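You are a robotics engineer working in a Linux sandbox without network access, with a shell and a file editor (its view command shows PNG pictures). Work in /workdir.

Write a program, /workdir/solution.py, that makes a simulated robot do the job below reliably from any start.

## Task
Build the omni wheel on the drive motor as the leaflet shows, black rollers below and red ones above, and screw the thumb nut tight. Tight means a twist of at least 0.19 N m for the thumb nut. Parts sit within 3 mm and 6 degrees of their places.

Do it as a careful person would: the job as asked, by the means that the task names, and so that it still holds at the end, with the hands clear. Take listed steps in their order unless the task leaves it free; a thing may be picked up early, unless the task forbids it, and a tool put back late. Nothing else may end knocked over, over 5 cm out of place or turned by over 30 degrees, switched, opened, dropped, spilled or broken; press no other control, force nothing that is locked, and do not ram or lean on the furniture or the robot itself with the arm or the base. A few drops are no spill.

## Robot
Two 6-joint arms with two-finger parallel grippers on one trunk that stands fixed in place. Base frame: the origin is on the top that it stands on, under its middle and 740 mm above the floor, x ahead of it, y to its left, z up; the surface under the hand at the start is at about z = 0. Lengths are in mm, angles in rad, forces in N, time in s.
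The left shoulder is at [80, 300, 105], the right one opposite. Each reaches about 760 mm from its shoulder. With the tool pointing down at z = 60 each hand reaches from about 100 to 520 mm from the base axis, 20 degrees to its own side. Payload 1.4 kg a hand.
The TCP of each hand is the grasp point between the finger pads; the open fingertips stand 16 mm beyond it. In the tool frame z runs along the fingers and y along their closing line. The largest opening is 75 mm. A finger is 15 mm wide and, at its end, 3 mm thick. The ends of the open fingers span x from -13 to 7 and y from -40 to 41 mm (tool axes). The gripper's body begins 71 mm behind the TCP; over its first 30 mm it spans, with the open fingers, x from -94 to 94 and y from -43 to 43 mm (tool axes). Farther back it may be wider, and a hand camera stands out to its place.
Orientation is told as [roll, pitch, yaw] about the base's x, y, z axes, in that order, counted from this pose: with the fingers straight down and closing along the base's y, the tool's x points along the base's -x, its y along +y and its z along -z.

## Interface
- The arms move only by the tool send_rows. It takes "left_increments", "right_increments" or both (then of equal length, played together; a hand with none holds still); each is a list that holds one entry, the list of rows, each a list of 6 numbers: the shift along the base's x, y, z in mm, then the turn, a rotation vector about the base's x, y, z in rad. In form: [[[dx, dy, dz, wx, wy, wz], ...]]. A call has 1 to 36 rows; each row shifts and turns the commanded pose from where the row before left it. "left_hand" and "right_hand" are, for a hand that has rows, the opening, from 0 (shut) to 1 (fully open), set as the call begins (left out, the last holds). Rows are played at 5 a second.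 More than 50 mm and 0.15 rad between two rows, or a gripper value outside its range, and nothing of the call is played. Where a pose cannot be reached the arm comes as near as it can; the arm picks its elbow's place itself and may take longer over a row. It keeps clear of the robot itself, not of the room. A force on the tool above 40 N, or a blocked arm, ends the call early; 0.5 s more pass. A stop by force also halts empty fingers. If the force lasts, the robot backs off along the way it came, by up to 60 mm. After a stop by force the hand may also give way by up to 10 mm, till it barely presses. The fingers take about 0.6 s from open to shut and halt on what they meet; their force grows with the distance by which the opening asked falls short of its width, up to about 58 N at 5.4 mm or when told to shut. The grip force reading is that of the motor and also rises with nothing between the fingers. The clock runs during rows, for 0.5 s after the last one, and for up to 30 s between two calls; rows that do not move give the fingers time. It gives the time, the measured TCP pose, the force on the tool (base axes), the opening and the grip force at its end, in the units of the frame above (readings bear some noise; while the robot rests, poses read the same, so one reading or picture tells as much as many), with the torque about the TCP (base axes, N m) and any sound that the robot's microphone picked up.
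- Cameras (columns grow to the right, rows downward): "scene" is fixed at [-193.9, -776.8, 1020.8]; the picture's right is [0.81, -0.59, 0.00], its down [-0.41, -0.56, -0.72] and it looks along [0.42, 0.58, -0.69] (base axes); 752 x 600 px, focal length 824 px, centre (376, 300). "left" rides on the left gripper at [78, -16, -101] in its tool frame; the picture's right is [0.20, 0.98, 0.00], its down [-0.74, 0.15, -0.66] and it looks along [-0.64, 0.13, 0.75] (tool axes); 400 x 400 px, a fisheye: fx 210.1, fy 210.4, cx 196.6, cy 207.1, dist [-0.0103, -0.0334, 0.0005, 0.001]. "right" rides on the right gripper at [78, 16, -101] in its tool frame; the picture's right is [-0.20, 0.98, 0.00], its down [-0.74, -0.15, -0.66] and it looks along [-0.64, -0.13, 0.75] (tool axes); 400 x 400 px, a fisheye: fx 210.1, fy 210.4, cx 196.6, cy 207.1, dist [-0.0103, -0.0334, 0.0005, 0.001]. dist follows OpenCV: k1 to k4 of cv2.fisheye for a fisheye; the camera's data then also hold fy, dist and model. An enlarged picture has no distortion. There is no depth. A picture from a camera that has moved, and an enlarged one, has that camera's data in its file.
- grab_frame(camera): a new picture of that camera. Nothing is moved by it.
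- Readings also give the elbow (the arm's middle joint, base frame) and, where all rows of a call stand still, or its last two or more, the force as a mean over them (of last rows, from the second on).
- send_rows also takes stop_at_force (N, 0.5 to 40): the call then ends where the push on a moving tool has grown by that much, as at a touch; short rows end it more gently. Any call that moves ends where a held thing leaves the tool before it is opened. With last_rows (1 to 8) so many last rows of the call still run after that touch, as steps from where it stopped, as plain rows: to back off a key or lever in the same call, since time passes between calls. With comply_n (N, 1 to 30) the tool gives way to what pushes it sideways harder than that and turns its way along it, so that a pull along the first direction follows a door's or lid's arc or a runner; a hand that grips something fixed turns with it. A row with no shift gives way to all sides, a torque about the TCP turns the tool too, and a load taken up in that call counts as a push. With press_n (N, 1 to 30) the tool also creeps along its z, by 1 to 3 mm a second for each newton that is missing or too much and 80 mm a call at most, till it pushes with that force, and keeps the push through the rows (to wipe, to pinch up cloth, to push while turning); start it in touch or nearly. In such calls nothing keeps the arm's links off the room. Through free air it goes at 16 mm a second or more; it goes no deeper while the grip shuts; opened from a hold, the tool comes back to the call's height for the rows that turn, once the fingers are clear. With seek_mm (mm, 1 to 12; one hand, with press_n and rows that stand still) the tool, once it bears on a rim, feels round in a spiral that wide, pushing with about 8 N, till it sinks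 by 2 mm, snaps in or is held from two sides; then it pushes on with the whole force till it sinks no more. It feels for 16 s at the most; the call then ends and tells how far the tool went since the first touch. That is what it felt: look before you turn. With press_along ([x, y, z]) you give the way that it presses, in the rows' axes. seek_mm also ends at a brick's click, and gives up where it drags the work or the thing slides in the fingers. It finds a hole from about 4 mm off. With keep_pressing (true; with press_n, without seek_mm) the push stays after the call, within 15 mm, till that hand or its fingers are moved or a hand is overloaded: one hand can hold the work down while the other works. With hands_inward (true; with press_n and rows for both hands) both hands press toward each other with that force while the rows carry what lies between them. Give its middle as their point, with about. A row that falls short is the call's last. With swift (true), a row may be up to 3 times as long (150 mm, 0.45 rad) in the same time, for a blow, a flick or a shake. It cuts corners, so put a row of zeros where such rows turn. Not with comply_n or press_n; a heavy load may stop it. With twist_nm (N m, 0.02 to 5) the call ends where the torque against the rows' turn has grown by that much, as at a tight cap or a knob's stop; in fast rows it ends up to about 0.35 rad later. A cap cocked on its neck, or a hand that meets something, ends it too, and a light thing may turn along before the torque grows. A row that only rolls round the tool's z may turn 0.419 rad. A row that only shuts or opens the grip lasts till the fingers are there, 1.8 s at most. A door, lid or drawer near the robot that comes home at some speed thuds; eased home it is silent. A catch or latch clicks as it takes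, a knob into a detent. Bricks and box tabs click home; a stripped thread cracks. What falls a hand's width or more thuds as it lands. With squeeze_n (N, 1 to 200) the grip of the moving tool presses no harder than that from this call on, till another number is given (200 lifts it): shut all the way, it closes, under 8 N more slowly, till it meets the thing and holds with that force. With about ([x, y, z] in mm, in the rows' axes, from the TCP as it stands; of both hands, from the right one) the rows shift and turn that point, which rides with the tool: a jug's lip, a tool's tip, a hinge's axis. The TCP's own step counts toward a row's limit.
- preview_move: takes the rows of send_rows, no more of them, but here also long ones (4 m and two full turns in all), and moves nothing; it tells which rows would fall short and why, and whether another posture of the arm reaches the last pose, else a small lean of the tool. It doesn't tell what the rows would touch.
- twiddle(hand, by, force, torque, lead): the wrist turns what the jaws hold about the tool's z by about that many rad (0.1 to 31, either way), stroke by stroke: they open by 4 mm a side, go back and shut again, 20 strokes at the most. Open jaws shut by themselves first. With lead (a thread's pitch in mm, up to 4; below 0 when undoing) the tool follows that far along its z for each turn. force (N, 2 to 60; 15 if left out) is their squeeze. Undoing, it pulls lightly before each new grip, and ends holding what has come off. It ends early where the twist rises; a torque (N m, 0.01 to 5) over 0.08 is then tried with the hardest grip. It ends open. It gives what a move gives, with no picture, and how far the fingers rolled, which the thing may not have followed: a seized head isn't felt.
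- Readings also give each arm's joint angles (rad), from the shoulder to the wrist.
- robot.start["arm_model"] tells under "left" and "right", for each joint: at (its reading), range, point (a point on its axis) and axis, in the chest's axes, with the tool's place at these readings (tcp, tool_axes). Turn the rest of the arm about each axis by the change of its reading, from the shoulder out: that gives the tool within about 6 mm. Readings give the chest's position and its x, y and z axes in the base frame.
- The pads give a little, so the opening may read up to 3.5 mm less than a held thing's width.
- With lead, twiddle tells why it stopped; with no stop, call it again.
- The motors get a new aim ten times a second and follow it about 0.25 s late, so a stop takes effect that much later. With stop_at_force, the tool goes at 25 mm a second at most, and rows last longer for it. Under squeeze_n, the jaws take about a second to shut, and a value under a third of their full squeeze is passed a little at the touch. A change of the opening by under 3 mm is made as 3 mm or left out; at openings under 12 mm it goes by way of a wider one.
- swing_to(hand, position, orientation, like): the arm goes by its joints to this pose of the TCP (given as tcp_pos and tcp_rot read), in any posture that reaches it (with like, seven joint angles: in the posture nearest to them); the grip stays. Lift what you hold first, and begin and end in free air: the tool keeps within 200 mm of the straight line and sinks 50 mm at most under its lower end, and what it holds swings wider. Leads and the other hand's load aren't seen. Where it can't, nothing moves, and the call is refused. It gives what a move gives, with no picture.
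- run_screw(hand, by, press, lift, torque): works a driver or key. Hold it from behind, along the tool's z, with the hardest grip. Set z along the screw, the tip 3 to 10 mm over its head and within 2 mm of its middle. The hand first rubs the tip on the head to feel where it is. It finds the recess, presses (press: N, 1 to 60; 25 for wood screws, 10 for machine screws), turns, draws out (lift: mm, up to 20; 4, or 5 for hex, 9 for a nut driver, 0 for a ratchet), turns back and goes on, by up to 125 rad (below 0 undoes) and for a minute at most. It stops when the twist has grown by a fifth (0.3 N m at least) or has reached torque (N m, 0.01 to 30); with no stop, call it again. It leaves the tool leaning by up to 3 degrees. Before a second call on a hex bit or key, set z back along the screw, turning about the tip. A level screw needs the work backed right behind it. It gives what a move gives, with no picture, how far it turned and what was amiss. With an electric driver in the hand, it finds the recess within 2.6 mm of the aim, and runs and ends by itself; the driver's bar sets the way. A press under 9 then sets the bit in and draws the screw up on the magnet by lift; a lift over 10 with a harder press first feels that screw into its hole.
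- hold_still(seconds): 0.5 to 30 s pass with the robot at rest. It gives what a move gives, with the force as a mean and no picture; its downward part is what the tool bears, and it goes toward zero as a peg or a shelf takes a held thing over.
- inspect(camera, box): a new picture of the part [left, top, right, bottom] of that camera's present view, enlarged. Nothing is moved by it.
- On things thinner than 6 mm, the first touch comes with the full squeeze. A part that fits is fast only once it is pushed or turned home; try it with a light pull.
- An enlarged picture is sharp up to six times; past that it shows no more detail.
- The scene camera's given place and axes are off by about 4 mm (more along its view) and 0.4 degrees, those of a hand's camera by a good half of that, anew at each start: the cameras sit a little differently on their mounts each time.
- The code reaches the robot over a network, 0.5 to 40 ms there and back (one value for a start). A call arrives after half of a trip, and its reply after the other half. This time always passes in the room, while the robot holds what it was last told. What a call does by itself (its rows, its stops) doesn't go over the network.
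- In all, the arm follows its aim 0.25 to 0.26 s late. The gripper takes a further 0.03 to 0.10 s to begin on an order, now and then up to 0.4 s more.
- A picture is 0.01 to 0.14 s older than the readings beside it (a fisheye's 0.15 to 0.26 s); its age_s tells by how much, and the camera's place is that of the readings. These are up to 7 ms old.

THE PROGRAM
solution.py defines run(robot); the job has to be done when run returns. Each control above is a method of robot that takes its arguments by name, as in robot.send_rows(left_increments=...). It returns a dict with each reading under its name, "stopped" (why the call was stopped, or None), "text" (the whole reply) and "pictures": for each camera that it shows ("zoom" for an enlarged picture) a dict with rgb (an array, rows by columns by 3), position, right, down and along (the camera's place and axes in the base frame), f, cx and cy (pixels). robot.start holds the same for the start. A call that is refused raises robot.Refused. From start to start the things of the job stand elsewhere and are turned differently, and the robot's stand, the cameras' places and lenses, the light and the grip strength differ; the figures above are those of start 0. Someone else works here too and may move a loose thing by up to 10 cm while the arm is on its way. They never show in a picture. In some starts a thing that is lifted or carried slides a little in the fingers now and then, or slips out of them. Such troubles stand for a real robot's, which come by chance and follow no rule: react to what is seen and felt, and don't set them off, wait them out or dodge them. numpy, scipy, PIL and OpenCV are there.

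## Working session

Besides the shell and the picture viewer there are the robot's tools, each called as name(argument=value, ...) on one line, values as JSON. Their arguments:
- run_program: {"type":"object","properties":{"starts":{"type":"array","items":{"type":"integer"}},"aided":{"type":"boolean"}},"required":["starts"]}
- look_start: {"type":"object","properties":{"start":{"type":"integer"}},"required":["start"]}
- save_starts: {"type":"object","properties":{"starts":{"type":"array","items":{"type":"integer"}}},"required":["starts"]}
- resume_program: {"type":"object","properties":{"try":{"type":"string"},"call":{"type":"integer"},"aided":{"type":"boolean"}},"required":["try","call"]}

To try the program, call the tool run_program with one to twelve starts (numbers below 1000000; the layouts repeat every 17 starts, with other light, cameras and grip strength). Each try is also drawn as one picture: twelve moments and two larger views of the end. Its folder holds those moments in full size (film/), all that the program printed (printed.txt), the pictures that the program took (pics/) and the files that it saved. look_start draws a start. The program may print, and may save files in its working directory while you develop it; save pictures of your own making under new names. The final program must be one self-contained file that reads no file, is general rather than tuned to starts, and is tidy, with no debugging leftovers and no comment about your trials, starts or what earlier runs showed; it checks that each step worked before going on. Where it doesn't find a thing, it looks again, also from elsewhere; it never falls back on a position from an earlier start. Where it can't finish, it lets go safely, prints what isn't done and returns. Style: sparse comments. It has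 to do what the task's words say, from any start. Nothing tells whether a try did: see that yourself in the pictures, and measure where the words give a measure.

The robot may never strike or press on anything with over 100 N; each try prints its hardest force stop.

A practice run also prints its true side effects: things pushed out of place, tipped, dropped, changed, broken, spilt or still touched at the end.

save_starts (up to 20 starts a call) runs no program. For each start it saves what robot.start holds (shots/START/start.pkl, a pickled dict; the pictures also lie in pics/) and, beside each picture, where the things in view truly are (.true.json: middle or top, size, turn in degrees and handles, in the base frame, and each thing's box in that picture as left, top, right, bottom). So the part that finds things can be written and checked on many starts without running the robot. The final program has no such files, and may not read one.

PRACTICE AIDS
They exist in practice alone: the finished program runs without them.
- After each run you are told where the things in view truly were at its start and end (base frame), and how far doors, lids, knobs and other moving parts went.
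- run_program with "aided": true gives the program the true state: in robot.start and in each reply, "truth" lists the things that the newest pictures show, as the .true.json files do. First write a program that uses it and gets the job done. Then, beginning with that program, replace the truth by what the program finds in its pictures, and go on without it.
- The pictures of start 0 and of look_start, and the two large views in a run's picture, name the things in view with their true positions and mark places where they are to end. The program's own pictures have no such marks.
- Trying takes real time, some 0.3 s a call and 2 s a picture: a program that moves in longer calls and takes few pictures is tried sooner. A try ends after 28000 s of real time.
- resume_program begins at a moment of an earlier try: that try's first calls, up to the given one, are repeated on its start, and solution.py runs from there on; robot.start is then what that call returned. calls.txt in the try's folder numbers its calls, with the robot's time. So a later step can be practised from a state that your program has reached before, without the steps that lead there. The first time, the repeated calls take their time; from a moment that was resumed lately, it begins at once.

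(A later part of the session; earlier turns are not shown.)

```bash
cd /workdir; cat solution.py | head -c 29000
```

```text
"""Builds the omni wheel on the drive motor: white plate, black rollers, blue plate, red rollers, yellow plate, nut."""
import collections
import contextlib
import functools
import itertools

import cv2
import numpy as np
from scipy import ndimage
from scipy.spatial import ConvexHull, cKDTree
from scipy.spatial.transform import Rotation

DEG = np.pi / 180
UP = np.array([0.0, 0.0, 1.0])
DOWN = np.diag([-1.0, 1.0, -1.0])


# ---------------------------------------------------------------- poses

def unit(v):
    v = np.asarray(v, float)
    return v / np.maximum(np.linalg.norm(v, axis=-1, keepdims=True), 1e-12)


def rot(v):
    return cv2.Rodrigues(np.array(v, float))[0]


def rotvec(R):
    return Rotation.from_matrix(R).as_rotvec()


def pose(p=(0, 0, 0), R=None):
    T = np.eye(4)
    T[:3, 3] = p
    if R is not None:
        T[:3, :3] = R
    return T


def upright(p, yaw=0.0):
    return pose(p, rot([0, 0, yaw]))


def turned(axis, angle):
    return pose(R=rot(np.eye(3)[axis] * angle))


def inv(T):
    return pose(-T[:3, :3].T @ T[:3, 3], T[:3, :3].T)


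def apply(T, P):
    return np.asarray(P, float) @ T[:3, :3].T + T[:3, 3]


def shifted(T, d):
    return pose(T[:3, 3] + d, T[:3, :3])


def nudged(T, x):
    return pose(T[:3, 3] + x[:3], rot(x[3:]) @ T[:3, :3])


def offset(A, B):
    """The shift and the turn that lead from pose B to pose A."""
    return np.r_[A[:3, 3] - B[:3, 3], rotvec(A[:3, :3] @ B[:3, :3].T)]


def yaw_of(T):
    return np.arctan2(T[1, 0] - T[0, 1], T[0, 0] + T[1, 1])


def tilt_of(T):
    return np.arccos(np.clip(T[2, 2], -1, 1))


def wrap(a, period=2 * np.pi):
    return (a + period / 2) % period - period / 2


def turn_between(a, b):
    axis = np.cross(a, b)
    return rot(unit(axis) * np.arctan2(np.linalg.norm(axis), np.dot(a, b)))


def norm(v):
    return np.linalg.norm(v, axis=-1)


# ---------------------------------------------------------------- shapes

class Solid:
    """A convex piece, with its outward planes and its edges cut into short lengths."""

    def __init__(self, points, colour=None, drawn=True):
        points = np.asarray(points, float)
        hull = ConvexHull(points)
        self.colour, self.points = colour, points[hull.vertices]
        self.planes = np.unique(hull.equations.round(5), axis=0)
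        self.middle = (points.min(0) + points.max(0)) / 2
        self.radius = norm(points - self.middle).max()
        self.triangles = points[hull.simplices]
        self.edges = []
        if not drawn:
            return
        normals = hull.equations[:, :3]
        for i, (corners, others) in enumerate(zip(hull.simplices, hull.neighbors)):
            for k, j in enumerate(others):
                if j > i and normals[i] @ normals[j] < 0.99999:
                    a, b = points[np.delete(corners, k)]
                    n = int(np.ceil(norm(b - a) / 2.0))
                    self.edges += [[a + (b - a) * (m + 0.5) / n, (b - a) / n, normals[i], normals[j]]
                                   for m in range(n)]

    def outside(self, P):
        """How far points lie outside (a lower bound), negative within."""
        return (P @ self.planes[:, :3].T + self.planes[:, 3]).max(-1)

    def blocks(self, eye, P):
        ray = P - eye
        t = np.clip((ray @ (self.middle - eye)) / (ray * ray).sum(1), 0, 1)
        near = np.flatnonzero(norm(eye + t[:, None] * ray - self.middle) < self.radius)
        hit = np.zeros(len(P), bool)
        slope = ray[near] @ self.planes[:, :3].T
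        slope[np.abs(slope) < 1e-9] = 1e-9
        t = -(self.planes[:, :3] @ eye + self.planes[:, 3]) / slope
        enter = np.where(slope < 0, t, 0).max(1, initial=0)
        hit[near] = enter < np.where(slope > 0, t, 1).min(1, initial=1)
        return hit


class Shape:
    """A union of convex pieces; only the edges that lie on its surface are kept."""

    def __init__(self, solids):
        self.solids = solids
        edges = np.array([e for s in solids for e in s.edges]).reshape(-1, 4, 3)
        colour = np.array([s.colour for s in solids for _ in s.edges], object)
        p, n1, n2 = edges[:, 0], edges[:, 2], edges[:, 3]
        split = unit(n1 - n2)
        a, b = (self.outside(p + 0.25 * unit(n + k * split)) < 0 for n, k in ((n1, 3), (n2, -3)))
        a, b = a | (self.outside(p + 0.2 * (n1 - 0.5 * n2)) < 0), b | (self.outside(p + 0.2 * (n2 - 0.5 * n1)) < 0)
        sharp = (n1 * n2).sum(1) < 0.85
        keep = (self.outside(p + 0.1 * unit(n1 + n2)) > 0) & ~(sharp & (a | b))
        self.p, self.t, self.n1, self.n2 = edges[keep].transpose(1, 0, 2)
        self.sharp, self.colour = sharp[keep], colour[keep]
        self.points = np.concatenate([s.points for s in solids])

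    def outside(self, P):
        return np.min([s.outside(P) for s in self.solids], 0)

    def blocks(self, eye, P):
        return np.any([s.blocks(eye, P) for s in self.solids], 0)

    @functools.lru_cache(None)
    def skin(self, step):
        """Points about a step apart on the surface."""
        found = []
        for corners in np.concatenate([s.triangles for s in self.solids]):
            n = int(norm(corners - np.roll(corners, 1, 0)).max() / step * 1.3) + 1
            i, j = np.triu_indices(n + 1)
            found.append(np.c_[i, j - i, n - j] @ corners / n)
        P = np.concatenate(found)
        return P[np.unique((P / step).round().astype(int), axis=0, return_index=True)[1]]


def ring(r, z, n=40):
    a = np.arange(n) * 2 * np.pi / n
    return np.c_[r * np.cos(a), r * np.sin(a), np.full(n, z)]


def lathe(profile, n=40):
    return np.concatenate([ring(r, z, n) for r, z in profile])


def prism(outline, z0, z1, yaw=0.0):
    return apply(upright([0, 0, 0], yaw), [[x, y, z] for x, y in outline for z in (z0, z1)])


def box(x0, x1, y0, y1, z0, z1):
    return np.array(list(itertools.product((x0, x1), (y0, y1), (z0, z1))), float)


def rounded_box(hx, hy, z0, z1, r):
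    a = np.linspace(0, np.pi / 2, 5)
    cap = np.array([[np.cos(u) * np.cos(v), np.sin(u) * np.cos(v), np.sin(v)] for u in a for v in a])
    corner = r * np.unique(cap.round(9), axis=0) + [hx - r, hy - r, (z1 - z0) / 2 - r]
    return np.concatenate([corner * s for s in box(-1, 1, -1, 1, -1, 1)]) + [0, 0, (z0 + z1) / 2]


HOLE, HUB, SEAT_RADIUS = 8.3, 17.0, 46.0
QUARTERS = np.arange(4) * np.pi / 2


def hub(z0, z1, colour):
    a = np.linspace(-np.pi / 4, np.pi / 4, 11)
    outline = [(HOLE, -HOLE), (HOLE, HOLE)] + list(zip(HUB * np.cos(a), HUB * np.sin(a)))
    return [Solid(prism(outline, z0, z1, q), colour) for q in QUARTERS]


def star(z0, z1, yaw, colour, notched):
    """Four arms with wedge-shaped heads; at yaw 0 they lie on the diagonals."""
    rim = [(52.4, 21), (52.4, 26.5), (48.5, 33.9), (41, 41), (21, 21)]
    spoke = [(13, -6.5), (13, 6.5), (38, 6.5), (38, -6.5)]
    pieces = []
    for q in QUARTERS + yaw:
        pieces.append(prism(spoke, z0, z1, q + np.pi / 4))
        for flip in (1, -1):
            half = [prism(rim, z0, z1 - 6 if notched else z1)]
            if notched:
                half += [prism([(51.6, 27.7), (48.5, 33.9), (41, 41), (27.7, 27.7)], z1 - 6, z1),
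                         np.r_[prism([(21, 21), (41.3, 21), (41.3, 27.7), (27.7, 27.7)], z1 - 6, z1),
                               box(42, 43, 21, 27.7, z1 - 6, z1 - 1.8)],
                         np.r_[box(50.6, 52.4, 21, 26.5, z1 - 6, z1), box(49, 50, 21, 26.5, z1 - 6, z1 - 1.8)]]
            pieces += [apply(upright([0, 0, 0], q), h if flip > 0 else h[:, [1, 0, 2]]) for h in half]
    return [Solid(p, colour) for p in pieces]


def roller(colour):
    x = np.linspace(-20, 20, 11)
    barrel = lathe(zip(np.sqrt(60 ** 2 - x ** 2) - SEAT_RADIUS, x), 32)
    pin = lathe([(2.1, -26.5), (2.5, -26.1), (2.5, 26.1), (2.1, 26.5)], 16)
    return Shape([Solid(barrel[:, [2, 0, 1]], colour), Solid(pin[:, [2, 0, 1]], "steel")])


SQUARE_TOP, SHAFT_TOP = 126.5, 143.0


def motor():
    square = np.r_[box(-8, 8, -8, 8, 79, 123.8), box(-5.9, 5.9, -5.9, 5.9, SQUARE_TOP, SQUARE_TOP)]
    return Shape([Solid(rounded_box(64.8, 59.8, 0, 12.4, 2), "grey"),
                  Solid(rounded_box(29, 29, 9, 56, 2.8), "black"),
                  Solid(rounded_box(30.2, 30.2, 49.3, 66, 5), "steel"),
                  Solid(lathe([(16.8, 63), (16.8, 79.3)]), "steel"),
                  Solid(square, "steel"),
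                  Solid(lathe([(4.7, SQUARE_TOP), (4.7, 140), (4, SHAFT_TOP)], 24), "steel")])


def nut(*profiles):
    wedges = [np.concatenate([np.r_[ring(r, z)[:6], ring(5.6, z, 8)[:2]] for r, z in profile]) for profile in profiles]
    return Shape([Solid(apply(turned(2, k * np.pi / 4), wedge), "brass") for wedge in wedges for k in range(8)])


def rack():
    posts = [box(x + e - 2.5, x + e + 2.5, y - 7, y + 7, 4, 26) for x, y in RACK_SEATS for e in (-24, 24)]
    return Shape([Solid(box(-85, 85, -98, 98, 0, 4), "grey")] + [Solid(p, "grey", False) for p in posts])


def finger():
    """The finger on the +y side with the hand shut, in the tool's frame."""
    cuts = [np.r_[box(x0, x1, y0, y0 + 0.8, z, z), box(x0 + 0.9, x1 - 1.1, y1, y1, z, z)] for z, x0, x1, y0, y1 in (
        (16, -5.4, 5, 0, 2.9), (14.8, -6.4, 6, 0, 3.2), (0.6, -19.2, 6.7, 0, 5.1), (-20, -36, 8.1, 1.1, 8.9),
        (-32, -50, 9.5, 1.3, 14), (-48, -88, 11, 1.5, 21), (-58, -94, 12, 1.5, 22))]
    return Shape([Solid(np.r_[a, b], "black", a[0, 2] > 0) for a, b in zip(cuts, cuts[1:])])


def palm():
    return Shape([Solid(p, None, False) for p in (box(-94, 6, -43, 43, -90, -68), box(-94, -30, -25, 25, -68, -58),
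                                                  lathe([(32, -90), (32, -200)], 12) - [44, 0, 0])])


def fittings():
    """The hand camera on its bracket, and the box opposite."""
    bracket = np.r_[box(70, 85, -24, 24, -125, -110), box(-20, -5, -8, 8, -175, -160)]
    return Shape([Solid(p, None, False) for p in (box(61, 95, -33, 33, -125, -85), bracket,
                                                  box(-112, -70, -20, 20, -135, -90))])


RIM, BOSS = [(17.8, 4), (17.8, 16)], [(10.9, 0), (10.9, 4.5)]
RACK_SEATS = list(itertools.product((-45, 45), (-75, -25, 25, 75)))
MAST = np.array([[0.0, 0, 60], [-165, 0, 540]])
FINGER, PALM, FITTINGS = finger(), palm(), fittings()
LINK = Shape([Solid(lathe([(50, 0), (50, 264)], 12), None, False)])
SHEET = Shape([Solid(np.r_[box(-210, 210, -71, -69, -134, -134), box(-210, 210, 71, 73, 134, 134)], "grey")])
SHAPES = {
    "white": Shape(hub(0, 12, "white") + star(0, 12, 0, "white", True)),
    "blue": Shape(hub(0, 28, "blue") + star(0, 7, 0, "blue", False) + star(16, 28, np.pi / 4, "blue", True)),
    "yellow": Shape(hub(0, 7, "yellow") + star(0, 7, np.pi / 4, "yellow", False)),
    "black": roller("black"),
    "red": roller("red"),
    "nut": nut(RIM),
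    "motor": motor(),
    "rack": rack(),
    "leaflet": Shape([Solid([(x, y, z) for x in (-210, 210) for y, z in ((-97, 0), (45, 268), (97, 0))], None, False)]),
    "mast": Shape([Solid(lathe([(52, 0), (52, 65)], 12), None, False),
                   Solid(np.concatenate([ring(24, 0, 8) + end for end in MAST]), None, False)]),
}
CLOSE_UPS = SHAPES | {"nut": nut([(18.05, 4), (18.05, 15.4), (17.45, 16)], BOSS)}
WHOLE_NUT = nut(RIM, BOSS)
OVER = pose(20 * UP) @ turned(0, np.pi)  # turns the nut over and leaves its rim in place


def resting(name, lean):
    """A part that touches the table and leans by so many degrees."""
    T = turned(1, lean * DEG)
    return shifted(T, -apply(T, CLOSE_UPS[name].points)[:, 2].min() * UP)


def settled(T):
    """How the nut comes to rest from this pose: the right way up, on its rim, or upside down."""
    lean = 90 * np.digitize(tilt_of(T) / DEG, (65, 115))
    return upright(T[:3, 3] * [1, 1, 0], np.arctan2(T[1, 2], T[0, 2])) @ resting("nut", lean)


# ---------------------------------------------------------------- pictures and model fitting

def ramp(x, a, b):
    return np.clip((x - a) / (b - a), 0, 1)


def tint_of(rgb):
    """The camera's colour cast and brightness, from the green table top."""
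    level = np.log(rgb[::3, ::3].reshape(-1, 3) + 8.0)
    red, green, blue = level.T
    table = (2 * green - red - blue > 0.2) & (green > np.maximum(red, blue) + 0.04) & (green > 3.9)
    return np.median(level[table], 0) + [0.16, 0, 0.13] if table.sum() > 50 else np.full(3, 5.0)


def likeness(rgb, tint, name, faded=1.0):
    """How well pixels suit a colour, or that colour faded by glare, from 0 to 1."""
    level = np.log(rgb + 8.0) - tint
    u, w, bright = faded * (level[..., 0] - level[..., 1]), faded * (level[..., 2] - level[..., 1]), level.max(-1)
    if name == "blue":
        return ramp(w - u, 0.25, 0.5) * ramp(w, 0.1, 0.25)
    if name == "yellow":
        return ramp(w, -0.42, -0.62) * ramp(u, 0.65, 0.45) * ramp(u, -0.05, 0.08)
    if name == "brass":
        return ramp(w, -0.22, -0.4) * ramp(u, -0.12, -0.02)
    if name == "red":
        return ramp(u, 0.4, 0.7) * ramp(w, -0.5, -0.3)
    if name == "green":
        return ramp(u + w, -0.12, -0.22) * ramp(np.abs(u - w), 0.3, 0.18)
    if name == "black":
        return ramp(bright, -0.45, -0.75) * ramp(np.hypot(u, w), 0.3, 0.18)
    if name == "steel":
        return ramp(np.hypot(u, w), 0.4, 0.25)
    neutral = ramp(np.hypot(u, w), 0.18, 0.1)
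    return neutral * ramp(bright, -0.25, 0.15) if name == "white" else neutral


class View:
    """A picture with its camera; T takes the camera's axes (right, down, along) into the base frame."""

    def __init__(self, data, tint=None, fixed=False):
        self.rgb, self.fixed = np.ascontiguousarray(data["rgb"]), fixed
        self.tint = tint_of(self.rgb) if tint is None else tint
        axes = np.array([data["right"], data["down"], data["along"]], float).T
        self.T = pose(data["position"], rot(rotvec(axes)))
        self.f = np.array([data["f"], data.get("fy", data["f"])], float)
        self.c = np.array([data["cx"], data["cy"]], float) - 0.5
        self.k = np.array(data["dist"], float) if data.get("model") == "fisheye" else None
        self.size = np.array(self.rgb.shape[1::-1])
        self.smooth = cv2.GaussianBlur(self.rgb.astype(np.float32), (0, 0), 0.7)

    @property
    def eye(self):
        return self.T[:3, 3]

    def project(self, P):
        d = (np.asarray(P, float) - self.eye) @ self.T[:3, :3]
        if self.k is None:
            return d[..., :2] / np.maximum(d[..., 2:], 1e-3) * self.f + self.c
        r = np.maximum(norm(d[..., :2]), 1e-9)
        a = np.minimum(np.arctan2(r, d[..., 2]), 1.4)
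        a = a * np.polyval(np.r_[self.k[::-1], 1], a * a)
        return d[..., :2] * (a / r)[..., None] * self.f + self.c

    def inside(self, uv, margin=2):
        ok = ((uv >= margin) & (uv <= self.size - 1 - margin)).all(-1)
        return ok if self.k is None else ok & (norm(uv - self.c) < 1.02 * self.f[0] - margin)

    def sample(self, uv):
        flat = np.clip(uv, -9, 9999).reshape(-1, uv.shape[-2], 2).astype(np.float32)
        out = cv2.remap(self.smooth, flat, None, cv2.INTER_LINEAR, borderMode=cv2.BORDER_REPLICATE)
        return out.reshape(uv.shape[:-1] + (3,))

    def shows(self, P, colour):
        """How well the picture suits a colour at these points; 0 outside it."""
        uv = self.project(P)
        return likeness(self.sample(uv), self.tint, colour) * self.inside(uv)


def visible_edges(view, items, blockers=(), limit=500):
    """Points on the visible edges of the (shape, pose) items: place, direction, outward side, outline, colour."""
    found = []
    for shape, T in items:
        eye = apply(inv(T), view.eye)
        to_eye = unit(eye - shape.p)
        f1, f2 = (to_eye * shape.n1).sum(1), (to_eye * shape.n2).sum(1)
        outline = f1 * f2 < 0
        k = outline | (shape.sharp & (f1 > 0.08) & (f2 > 0.08))
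        R = T[:3, :3]
        found.append((apply(T, shape.p[k]), shape.t[k] @ R.T, unit(shape.n1[k] + shape.n2[k]) @ R.T,
                      outline[k], shape.colour[k]))
    p, t, out, outline, colour = (np.concatenate(x) for x in zip(*found))
    uv = view.project(p)
    length = np.minimum(norm(view.project(p + t) - uv), 50) * view.inside(uv, 3)
    step = max(length.sum() / (2 * limit), 2.0)
    k = np.flatnonzero(np.diff(np.floor(np.cumsum(length) / step), prepend=0) > 0)
    for shape, T in list(items) + list(blockers):
        if len(k):
            k = k[~shape.blocks(apply(inv(T), view.eye), apply(inv(T), p[k] + 0.15 * out[k]))]
    return p[k], unit(t[k]), out[k], outline[k], colour[k]


class Probe:
    """Search lines across the model's edges in one view, with the picture's edge strength along them."""

    def __init__(self, view, items, blockers, reach, limit):
        self.view = view
        self.p, t, out, self.outline, self.colour = visible_edges(view, items, blockers, limit)
        if len(self.p) < 4:
            self.p = self.p[:0]
            return
        self.uv = view.project(self.p)
        along = unit(view.project(self.p + 0.1 * t) - self.uv)
        n = np.c_[-along[:, 1], along[:, 0]]
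        self.n = n * np.where(((view.project(self.p + 0.1 * out) - self.uv) * n).sum(1) < 0, -1, 1)[:, None]
        steps = np.arange(-reach - 3, reach + 4)
        line = self.uv[:, None] + steps[None, :, None] * self.n[:, None]
        rgb = sum(view.sample(line + s * along[:, None]) for s in (-1.3, 0, 1.3)) / 3
        level = np.log(rgb + 14)
        change = level[:, 2:] - level[:, :-2]
        grey = change.mean(2, keepdims=True)
        slope = np.sqrt(grey[..., 0] ** 2 + 2 * ((change - grey) ** 2).sum(2))
        left, mid, right = slope[:, 1:-3], slope[:, 2:-2], slope[:, 3:-1]
        peak = (mid > left) & (mid >= right) & view.inside(line[:, 3:-3])
        self.at = steps[3:-3] + np.clip(0.5 * (left - right) / np.minimum(left - 2 * mid + right, -1e-9), -0.5, 0.5)
        height = mid - 0.5 * np.minimum(slope[:, :-4], slope[:, 4:])
        self.strength = peak * np.clip((height - 0.025) / 0.09, 0, 1)
        for name in set(self.colour):
            k = self.colour == name
            like = likeness(rgb[k], view.tint, name)
            if name in ("blue", "red", "yellow", "brass"):
                like = np.maximum(like, 0.8 * likeness(rgb[k], view.tint, name, 2.2))
            inner = np.maximum(like[:, :-6], like[:, 1:-5])
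            outer = np.minimum(like[:, 5:-1], like[:, 6:])
            if name == "white":
                inner = np.maximum(inner, 0.6 * likeness(rgb[k], view.tint, "grey")[:, 1:-5])
            self.strength[k] *= inner * np.where(self.outline[k, None], 1 - 0.5 * outer, 0.2 + 0.5 * outer)

    def match(self, points, sigma):
        """For each line: how far along it the likely edge lies from the point, and how sure that is."""
        gap = self.at - ((self.view.project(points) - self.uv) * self.n).sum(1)[:, None]
        w = self.strength * np.exp(-0.5 * (gap / sigma) ** 2)
        total = w.sum(1)
        return (w * gap).sum(1) / (total + 1e-9), total / (total + 0.25)


class Fit:
    def __init__(self, T, score, count):
        self.T, self.score, self.count = T, score, count
        self.merit = score * min(count / 80, 1)


def fit(views, parts, T, prior=None, blockers=(), reaches=(16, 8, 4), limit=400):
    """Moves the rigid set of (shape, pose) parts from pose T till its edges lie on those of the pictures.

    prior is (pose, 6 x 6 information matrix) for shift and turn in the frame of the fit.
    """
    home, stiffness = prior or (T, np.diag([1 / 30.0 ** 2] * 3 + [1 / 0.3 ** 2] * 3))
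    score, count = 0.0, 0
    for reach in reaches:
        probes = [Probe(v, [(s, T @ L) for s, L in parts], blockers, reach, limit) for v in views]
        probes = [(p, apply(inv(T), p.p)) for p in probes if len(p.p)]
        if not probes:
            return Fit(T, 0.0, 0)
        for sigma in np.maximum(reach * np.array([0.55, 0.45, 0.35, 0.27, 0.2, 0.2]), 0.8):
            H, g = stiffness.copy(), stiffness @ offset(home, T)
            for probe, local in probes:
                P = apply(T, local)
                gap, w = probe.match(P, sigma)
                uv = probe.view.project(P)
                J = np.stack([((probe.view.project(P + 0.05 * e) - uv) * probe.n).sum(1) / 0.05 for e in np.eye(3)], 1)
                J = np.c_[J, np.cross(P - T[:3, 3], J)]
                w = w / (10 * sigma ** 2)
                H += J.T @ (J * w[:, None])
                g += J.T @ (w * gap)
            T = nudged(T, np.linalg.solve(H, g))
        sure = np.concatenate([probe.match(apply(T, local), 1.0)[1] for probe, local in probes])
        score, count = sure.mean() / 0.8, len(sure)
    return Fit(T, score, count)


# ---------------------------------------------------------------- searching a picture

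CELL = 2.5
SEARCH = {  # colour, height of the outline over the table, over the part's origin, yaws to try
    "white": ("white", 15, 10, np.arange(0, 90, 7.5)),
    "blue": ("blue", 26, 22, np.arange(0, 90, 7.5)),
    "yellow": ("yellow", 19, 6, np.arange(0, 90, 7.5)),
    "black": ("black", 14, 0, np.arange(0, 180, 15)),
    "red": ("red", 14, 0, np.arange(0, 180, 15)),
    "nut": ("yellow", 11, 11, [0]),
    "motor": ("grey", 6, 6, np.arange(0, 180, 7.5)),
    "rack": ("grey", 4, 4, np.arange(0, 180, 7.5)),
}


@functools.lru_cache(None)
def stencils(name):
    """The thing's outline from above at each yaw: positive within, negative in a band around it."""
    shape, made = SHAPES[name], []
    n = int(norm(shape.points[:, :2]).max() / CELL) + 7
    for yaw in SEARCH[name][3]:
        mask = np.zeros((2 * n + 1, 2 * n + 1), np.uint8)
        for solid in shape.solids:
            if solid.colour != "steel":
                xy = apply(upright([0, 0, 0], yaw * DEG), solid.points)[:, 1::-1] / CELL + n
                cv2.fillConvexPoly(mask, cv2.convexHull((16 * xy).round().astype(np.int32)), 1, shift=4)
        within, around = ndimage.distance_transform_edt(mask), ndimage.distance_transform_edt(1 - mask)
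        within, around = (within > 1) & (within < 9), (around > 1) & (around < 6)
        made.append((within / within.sum() - around / around.sum()).astype(np.float32))
    return made


def hunt(view, name, middle=(300, 0), reach=650, count=4, floor=0.0):
    """Rough poses at which the picture, laid out on the table, looks like the thing; the best first."""
    colour, z, lift, yaws = SEARCH[name]
    steps = np.arange(-reach - 90, reach + 90, CELL)
    P = np.stack(np.meshgrid(middle[0] + steps, middle[1] + steps, [floor + z], indexing="ij"), -1)[:, :, 0]
    like = view.shows(P, colour)
    if colour == "grey":
        like = np.maximum(like, 0.6 * view.inside(view.project(P))) * (1 - view.shows(P, "green"))
    scores = np.array([cv2.filter2D(like.astype(np.float32), -1, k) for k in stencils(name)])
    best = scores.max(0) * (norm(P[..., :2] - middle[:2]) < reach)
    peaks = np.argwhere((best == ndimage.maximum_filter(best, 13)) & (best > 0.2))
    peaks = sorted(map(tuple, peaks), key=lambda ij: -best[ij])[:count]
    return [upright(P[i, j] - lift * UP, yaws[scores[:, i, j].argmax()] * DEG) for i, j in peaks]


def spread(mm, degrees):
    """An information matrix for a pose that is known to about so much."""
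    return np.diag(1 / np.r_[np.broadcast_to(mm, 3), np.broadcast_to(degrees, 3) * DEG] ** 2)


def scattered(T, rings, step=11.0):
    return [shifted(T, d) for k in range(rings + 1) for d in ring(k * step, 0, max(6 * k, 1))]


def lookalikes(name, T, riders=()):
    if name == "nut":
        return [T] + [T @ turned(2, a * DEG) @ resting(name, 90) @ pose(-10 * UP) for a in range(0, 180, 30)]
    square = (0, 90, 180, 270) if riders else (0, 90)
    angles = {"blue": (0, 22.5, 45, 67.5), "motor": square, "rack": square, "red": (0, 40, -40), "black": (0, 40, -40)}
    return [T @ upright([0, 0, 0], a * DEG) for a in angles.get(name, [0])]


def pointings(T):
    """A roller at this place, pointing every way: lying, or leaning on something."""
    return [upright(T[:3, 3], a * DEG) @ turned(1, lean) for a in range(0, 180, 30) for lean in (0, 0.7, -0.7)]


def lock_on(view, name, starts, blockers=(), riders=()):
    """Fits a thing from each of some rough poses, and gives the best fit."""
    pivot = pose(90 * UP * (name == "motor"))
    parts = [(s, inv(pivot) @ L) for s, L in [(SHAPES[name], np.eye(4)), *riders]]
    here = (starts[0] @ pivot)[:3, 3]
    wide = np.clip(9 * norm(view.project(here + view.T[:3, 0]) - view.project(here)), 4, 24)
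    reaches = np.geomspace(wide, 3, 3).round().astype(int)
    tilt = 1 if view.fixed and name in ("motor", "rack", "nut") else 8
    known = spread([15, 15, 6 if view.fixed else 12], [tilt, tilt, 20])
    best = max((fit([view], parts, T @ pivot, (T @ pivot, known), blockers, reaches, 150) for T in starts),
               key=lambda f: f.merit)
    for _ in range(2):
        home = shifted(best.T, (here[2] - best.T[2, 3]) * UP)
        best = fit([view], parts, best.T, (home, known), blockers, reaches[1:])
    best.T = best.T @ inv(pivot)
    return best


def slipped(X, tool):
    """Poses that a held part may have slid or swung to between the pads."""
    pads = shifted(tool, 12 * tool[:3, 2])
    slid = [shifted(X, tool[:3, :3] @ d[[0, 2, 1]]) for k in range(3) for d in ring(4 * k, 0, max(6 * k, 1))]
    swung = [shifted(pads @ pose(R=rot([0, a * DEG, 0])) @ inv(pads) @ X, -drop * UP)
             for a in (-40, -25, -12, 12, 25, 40) for drop in (0, 5)]
    return slid + swung


def find_near(view, name, T, blockers, riders):
    """Finds a thing about where it is thought to be, or else within a hand's breadth of there."""
    best = lock_on(view, name, scattered(T, 3 if name in ("motor", "rack") else 2), blockers, riders)
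    if name in ROLLERS:
        other = lock_on(view, name, pointings(best.T), blockers)
        best = other if other.merit > best.merit + 0.05 else best
    if best.merit > 0.65:
        return best
    starts = [[shifted(S, z * UP) for z in (16, -16) for S in scattered(T, 3, 14)]]
    starts += [[S for L in lookalikes(name, rough, riders) for S in scattered(L, 1)]
               for rough in [best.T] + hunt(view, name, T[:3, 3], 130, 3)]
    return max([best] + [lock_on(view, name, some, blockers, riders) for some in starts],
               key=lambda f: f.merit - norm(f.T[:3, 3] - T[:3, 3]) / 1000 - abs(yaw_of(inv(T) @ f.T)) / 40)


def grounded(view, p, z):
    """The point at the same bearing and distance from the camera, but at a known height."""
    d, drop = p - view.eye, z - view.eye[2]
    return view.eye + unit(d * [1, 1, 0]) * np.sqrt(max(d @ d - drop ** 2, 1)) + drop * UP


DRAWINGS = {  # the leaflet's main blots by colour: right and up from the middle of the sheet, radius
    (0.7, 0.7, 0.7): [(-52, 22, 28), (48, 20, 26), (152, 20, 26), (-152, -108, 28), (-50, -110, 28)],
    (0.35, 0.35, 0.35): [(-150, 22, 34), (48, 62, 24), (55, -105, 36)],
    (0.2, 0.3, 0.55): [(152, 63, 26), (182, 105, 12)],
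    (0.7, 0.45, 0.5): [(-153, -68, 24), (-115, -26, 12)],
    (0.7, 0.4, 0.2): [(-50, -70, 18), (-53, -26, 13), (52, -55, 31), (152, -90, 47)],
}


def leaflet_match(view, places, step):
    """How well the picture agrees with the leaflet standing at each of the places (x, y, z, yaw)."""
    u, v = (a.ravel() for a in np.meshgrid(np.arange(-200, 201, step), np.arange(135, -170, -step)))
    ink = np.where(v[:, None] < -152, [0.55, 0.7, 0.58], 1.0)
    for colour, blots in DRAWINGS.items():
        for a, b, r in blots:
            ink[np.hypot(u - a, v - b) < r] = colour
    y, z, c, s = -97 + 0.47 * (v + 152), 0.88 * (v + 152), np.cos(places[:, 3:]), np.sin(places[:, 3:])
    uv = view.project(places[:, None, :3] + np.stack(np.broadcast_arrays(c * u - s * y, s * u + c * y, z), -1))
    w = view.inside(uv)[..., None] + 1e-6
    seen, ink = (x - (w * x).sum(1, keepdims=True) / w.sum(1, keepdims=True)
                 for x in (np.log(view.sample(uv) + 14), np.log(ink)[None]))
    seen, ink = (w * (x - 0.6 * x.mean(2, keepdims=True)) for x in (seen, ink))
    size = (seen ** 2).sum((1, 2)) * (ink ** 2).sum((1, 2)) + 1e-3
    return (seen * ink).sum((1, 2)) * np.sqrt(w.mean((1, 2)) / size)


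def find_leaflet(view):
    """Finds the leaflet, which faces the middle of the table, by its drawings and then by its edges."""
    places = np.array([(x, y, z, np.arctan2(y, x - 250) - np.pi / 2 + a * DEG)
                       for x in range(150, 851, 25) for y in range(-550, 551, 25) if 200 < np.hypot(x - 250, y) < 620
                       for z in ([0] if view.fixed else range(-44, 45, 22)) for a in range(-56, 57, 7)])
    rng = np.random.default_rng(0)
    for step, keep, sway in ((50, 1500, 0), (25, 30, 0), (12, 8, 12), (12, 4, 8), (12, 1, 4)):
        more = np.repeat(places, 40 if sway else 0, 0)
        places = np.r_[places, rng.normal(more, sway * np.array([1, 1, 0.1 if view.fixed else 1, 0.005]))]
        scores = np.concatenate([leaflet_match(view, places[k:k + 3000], step) for k in range(0, len(places), 3000)])
        places = places[np.argsort(-scores)[:keep]]
    middle = pos
```

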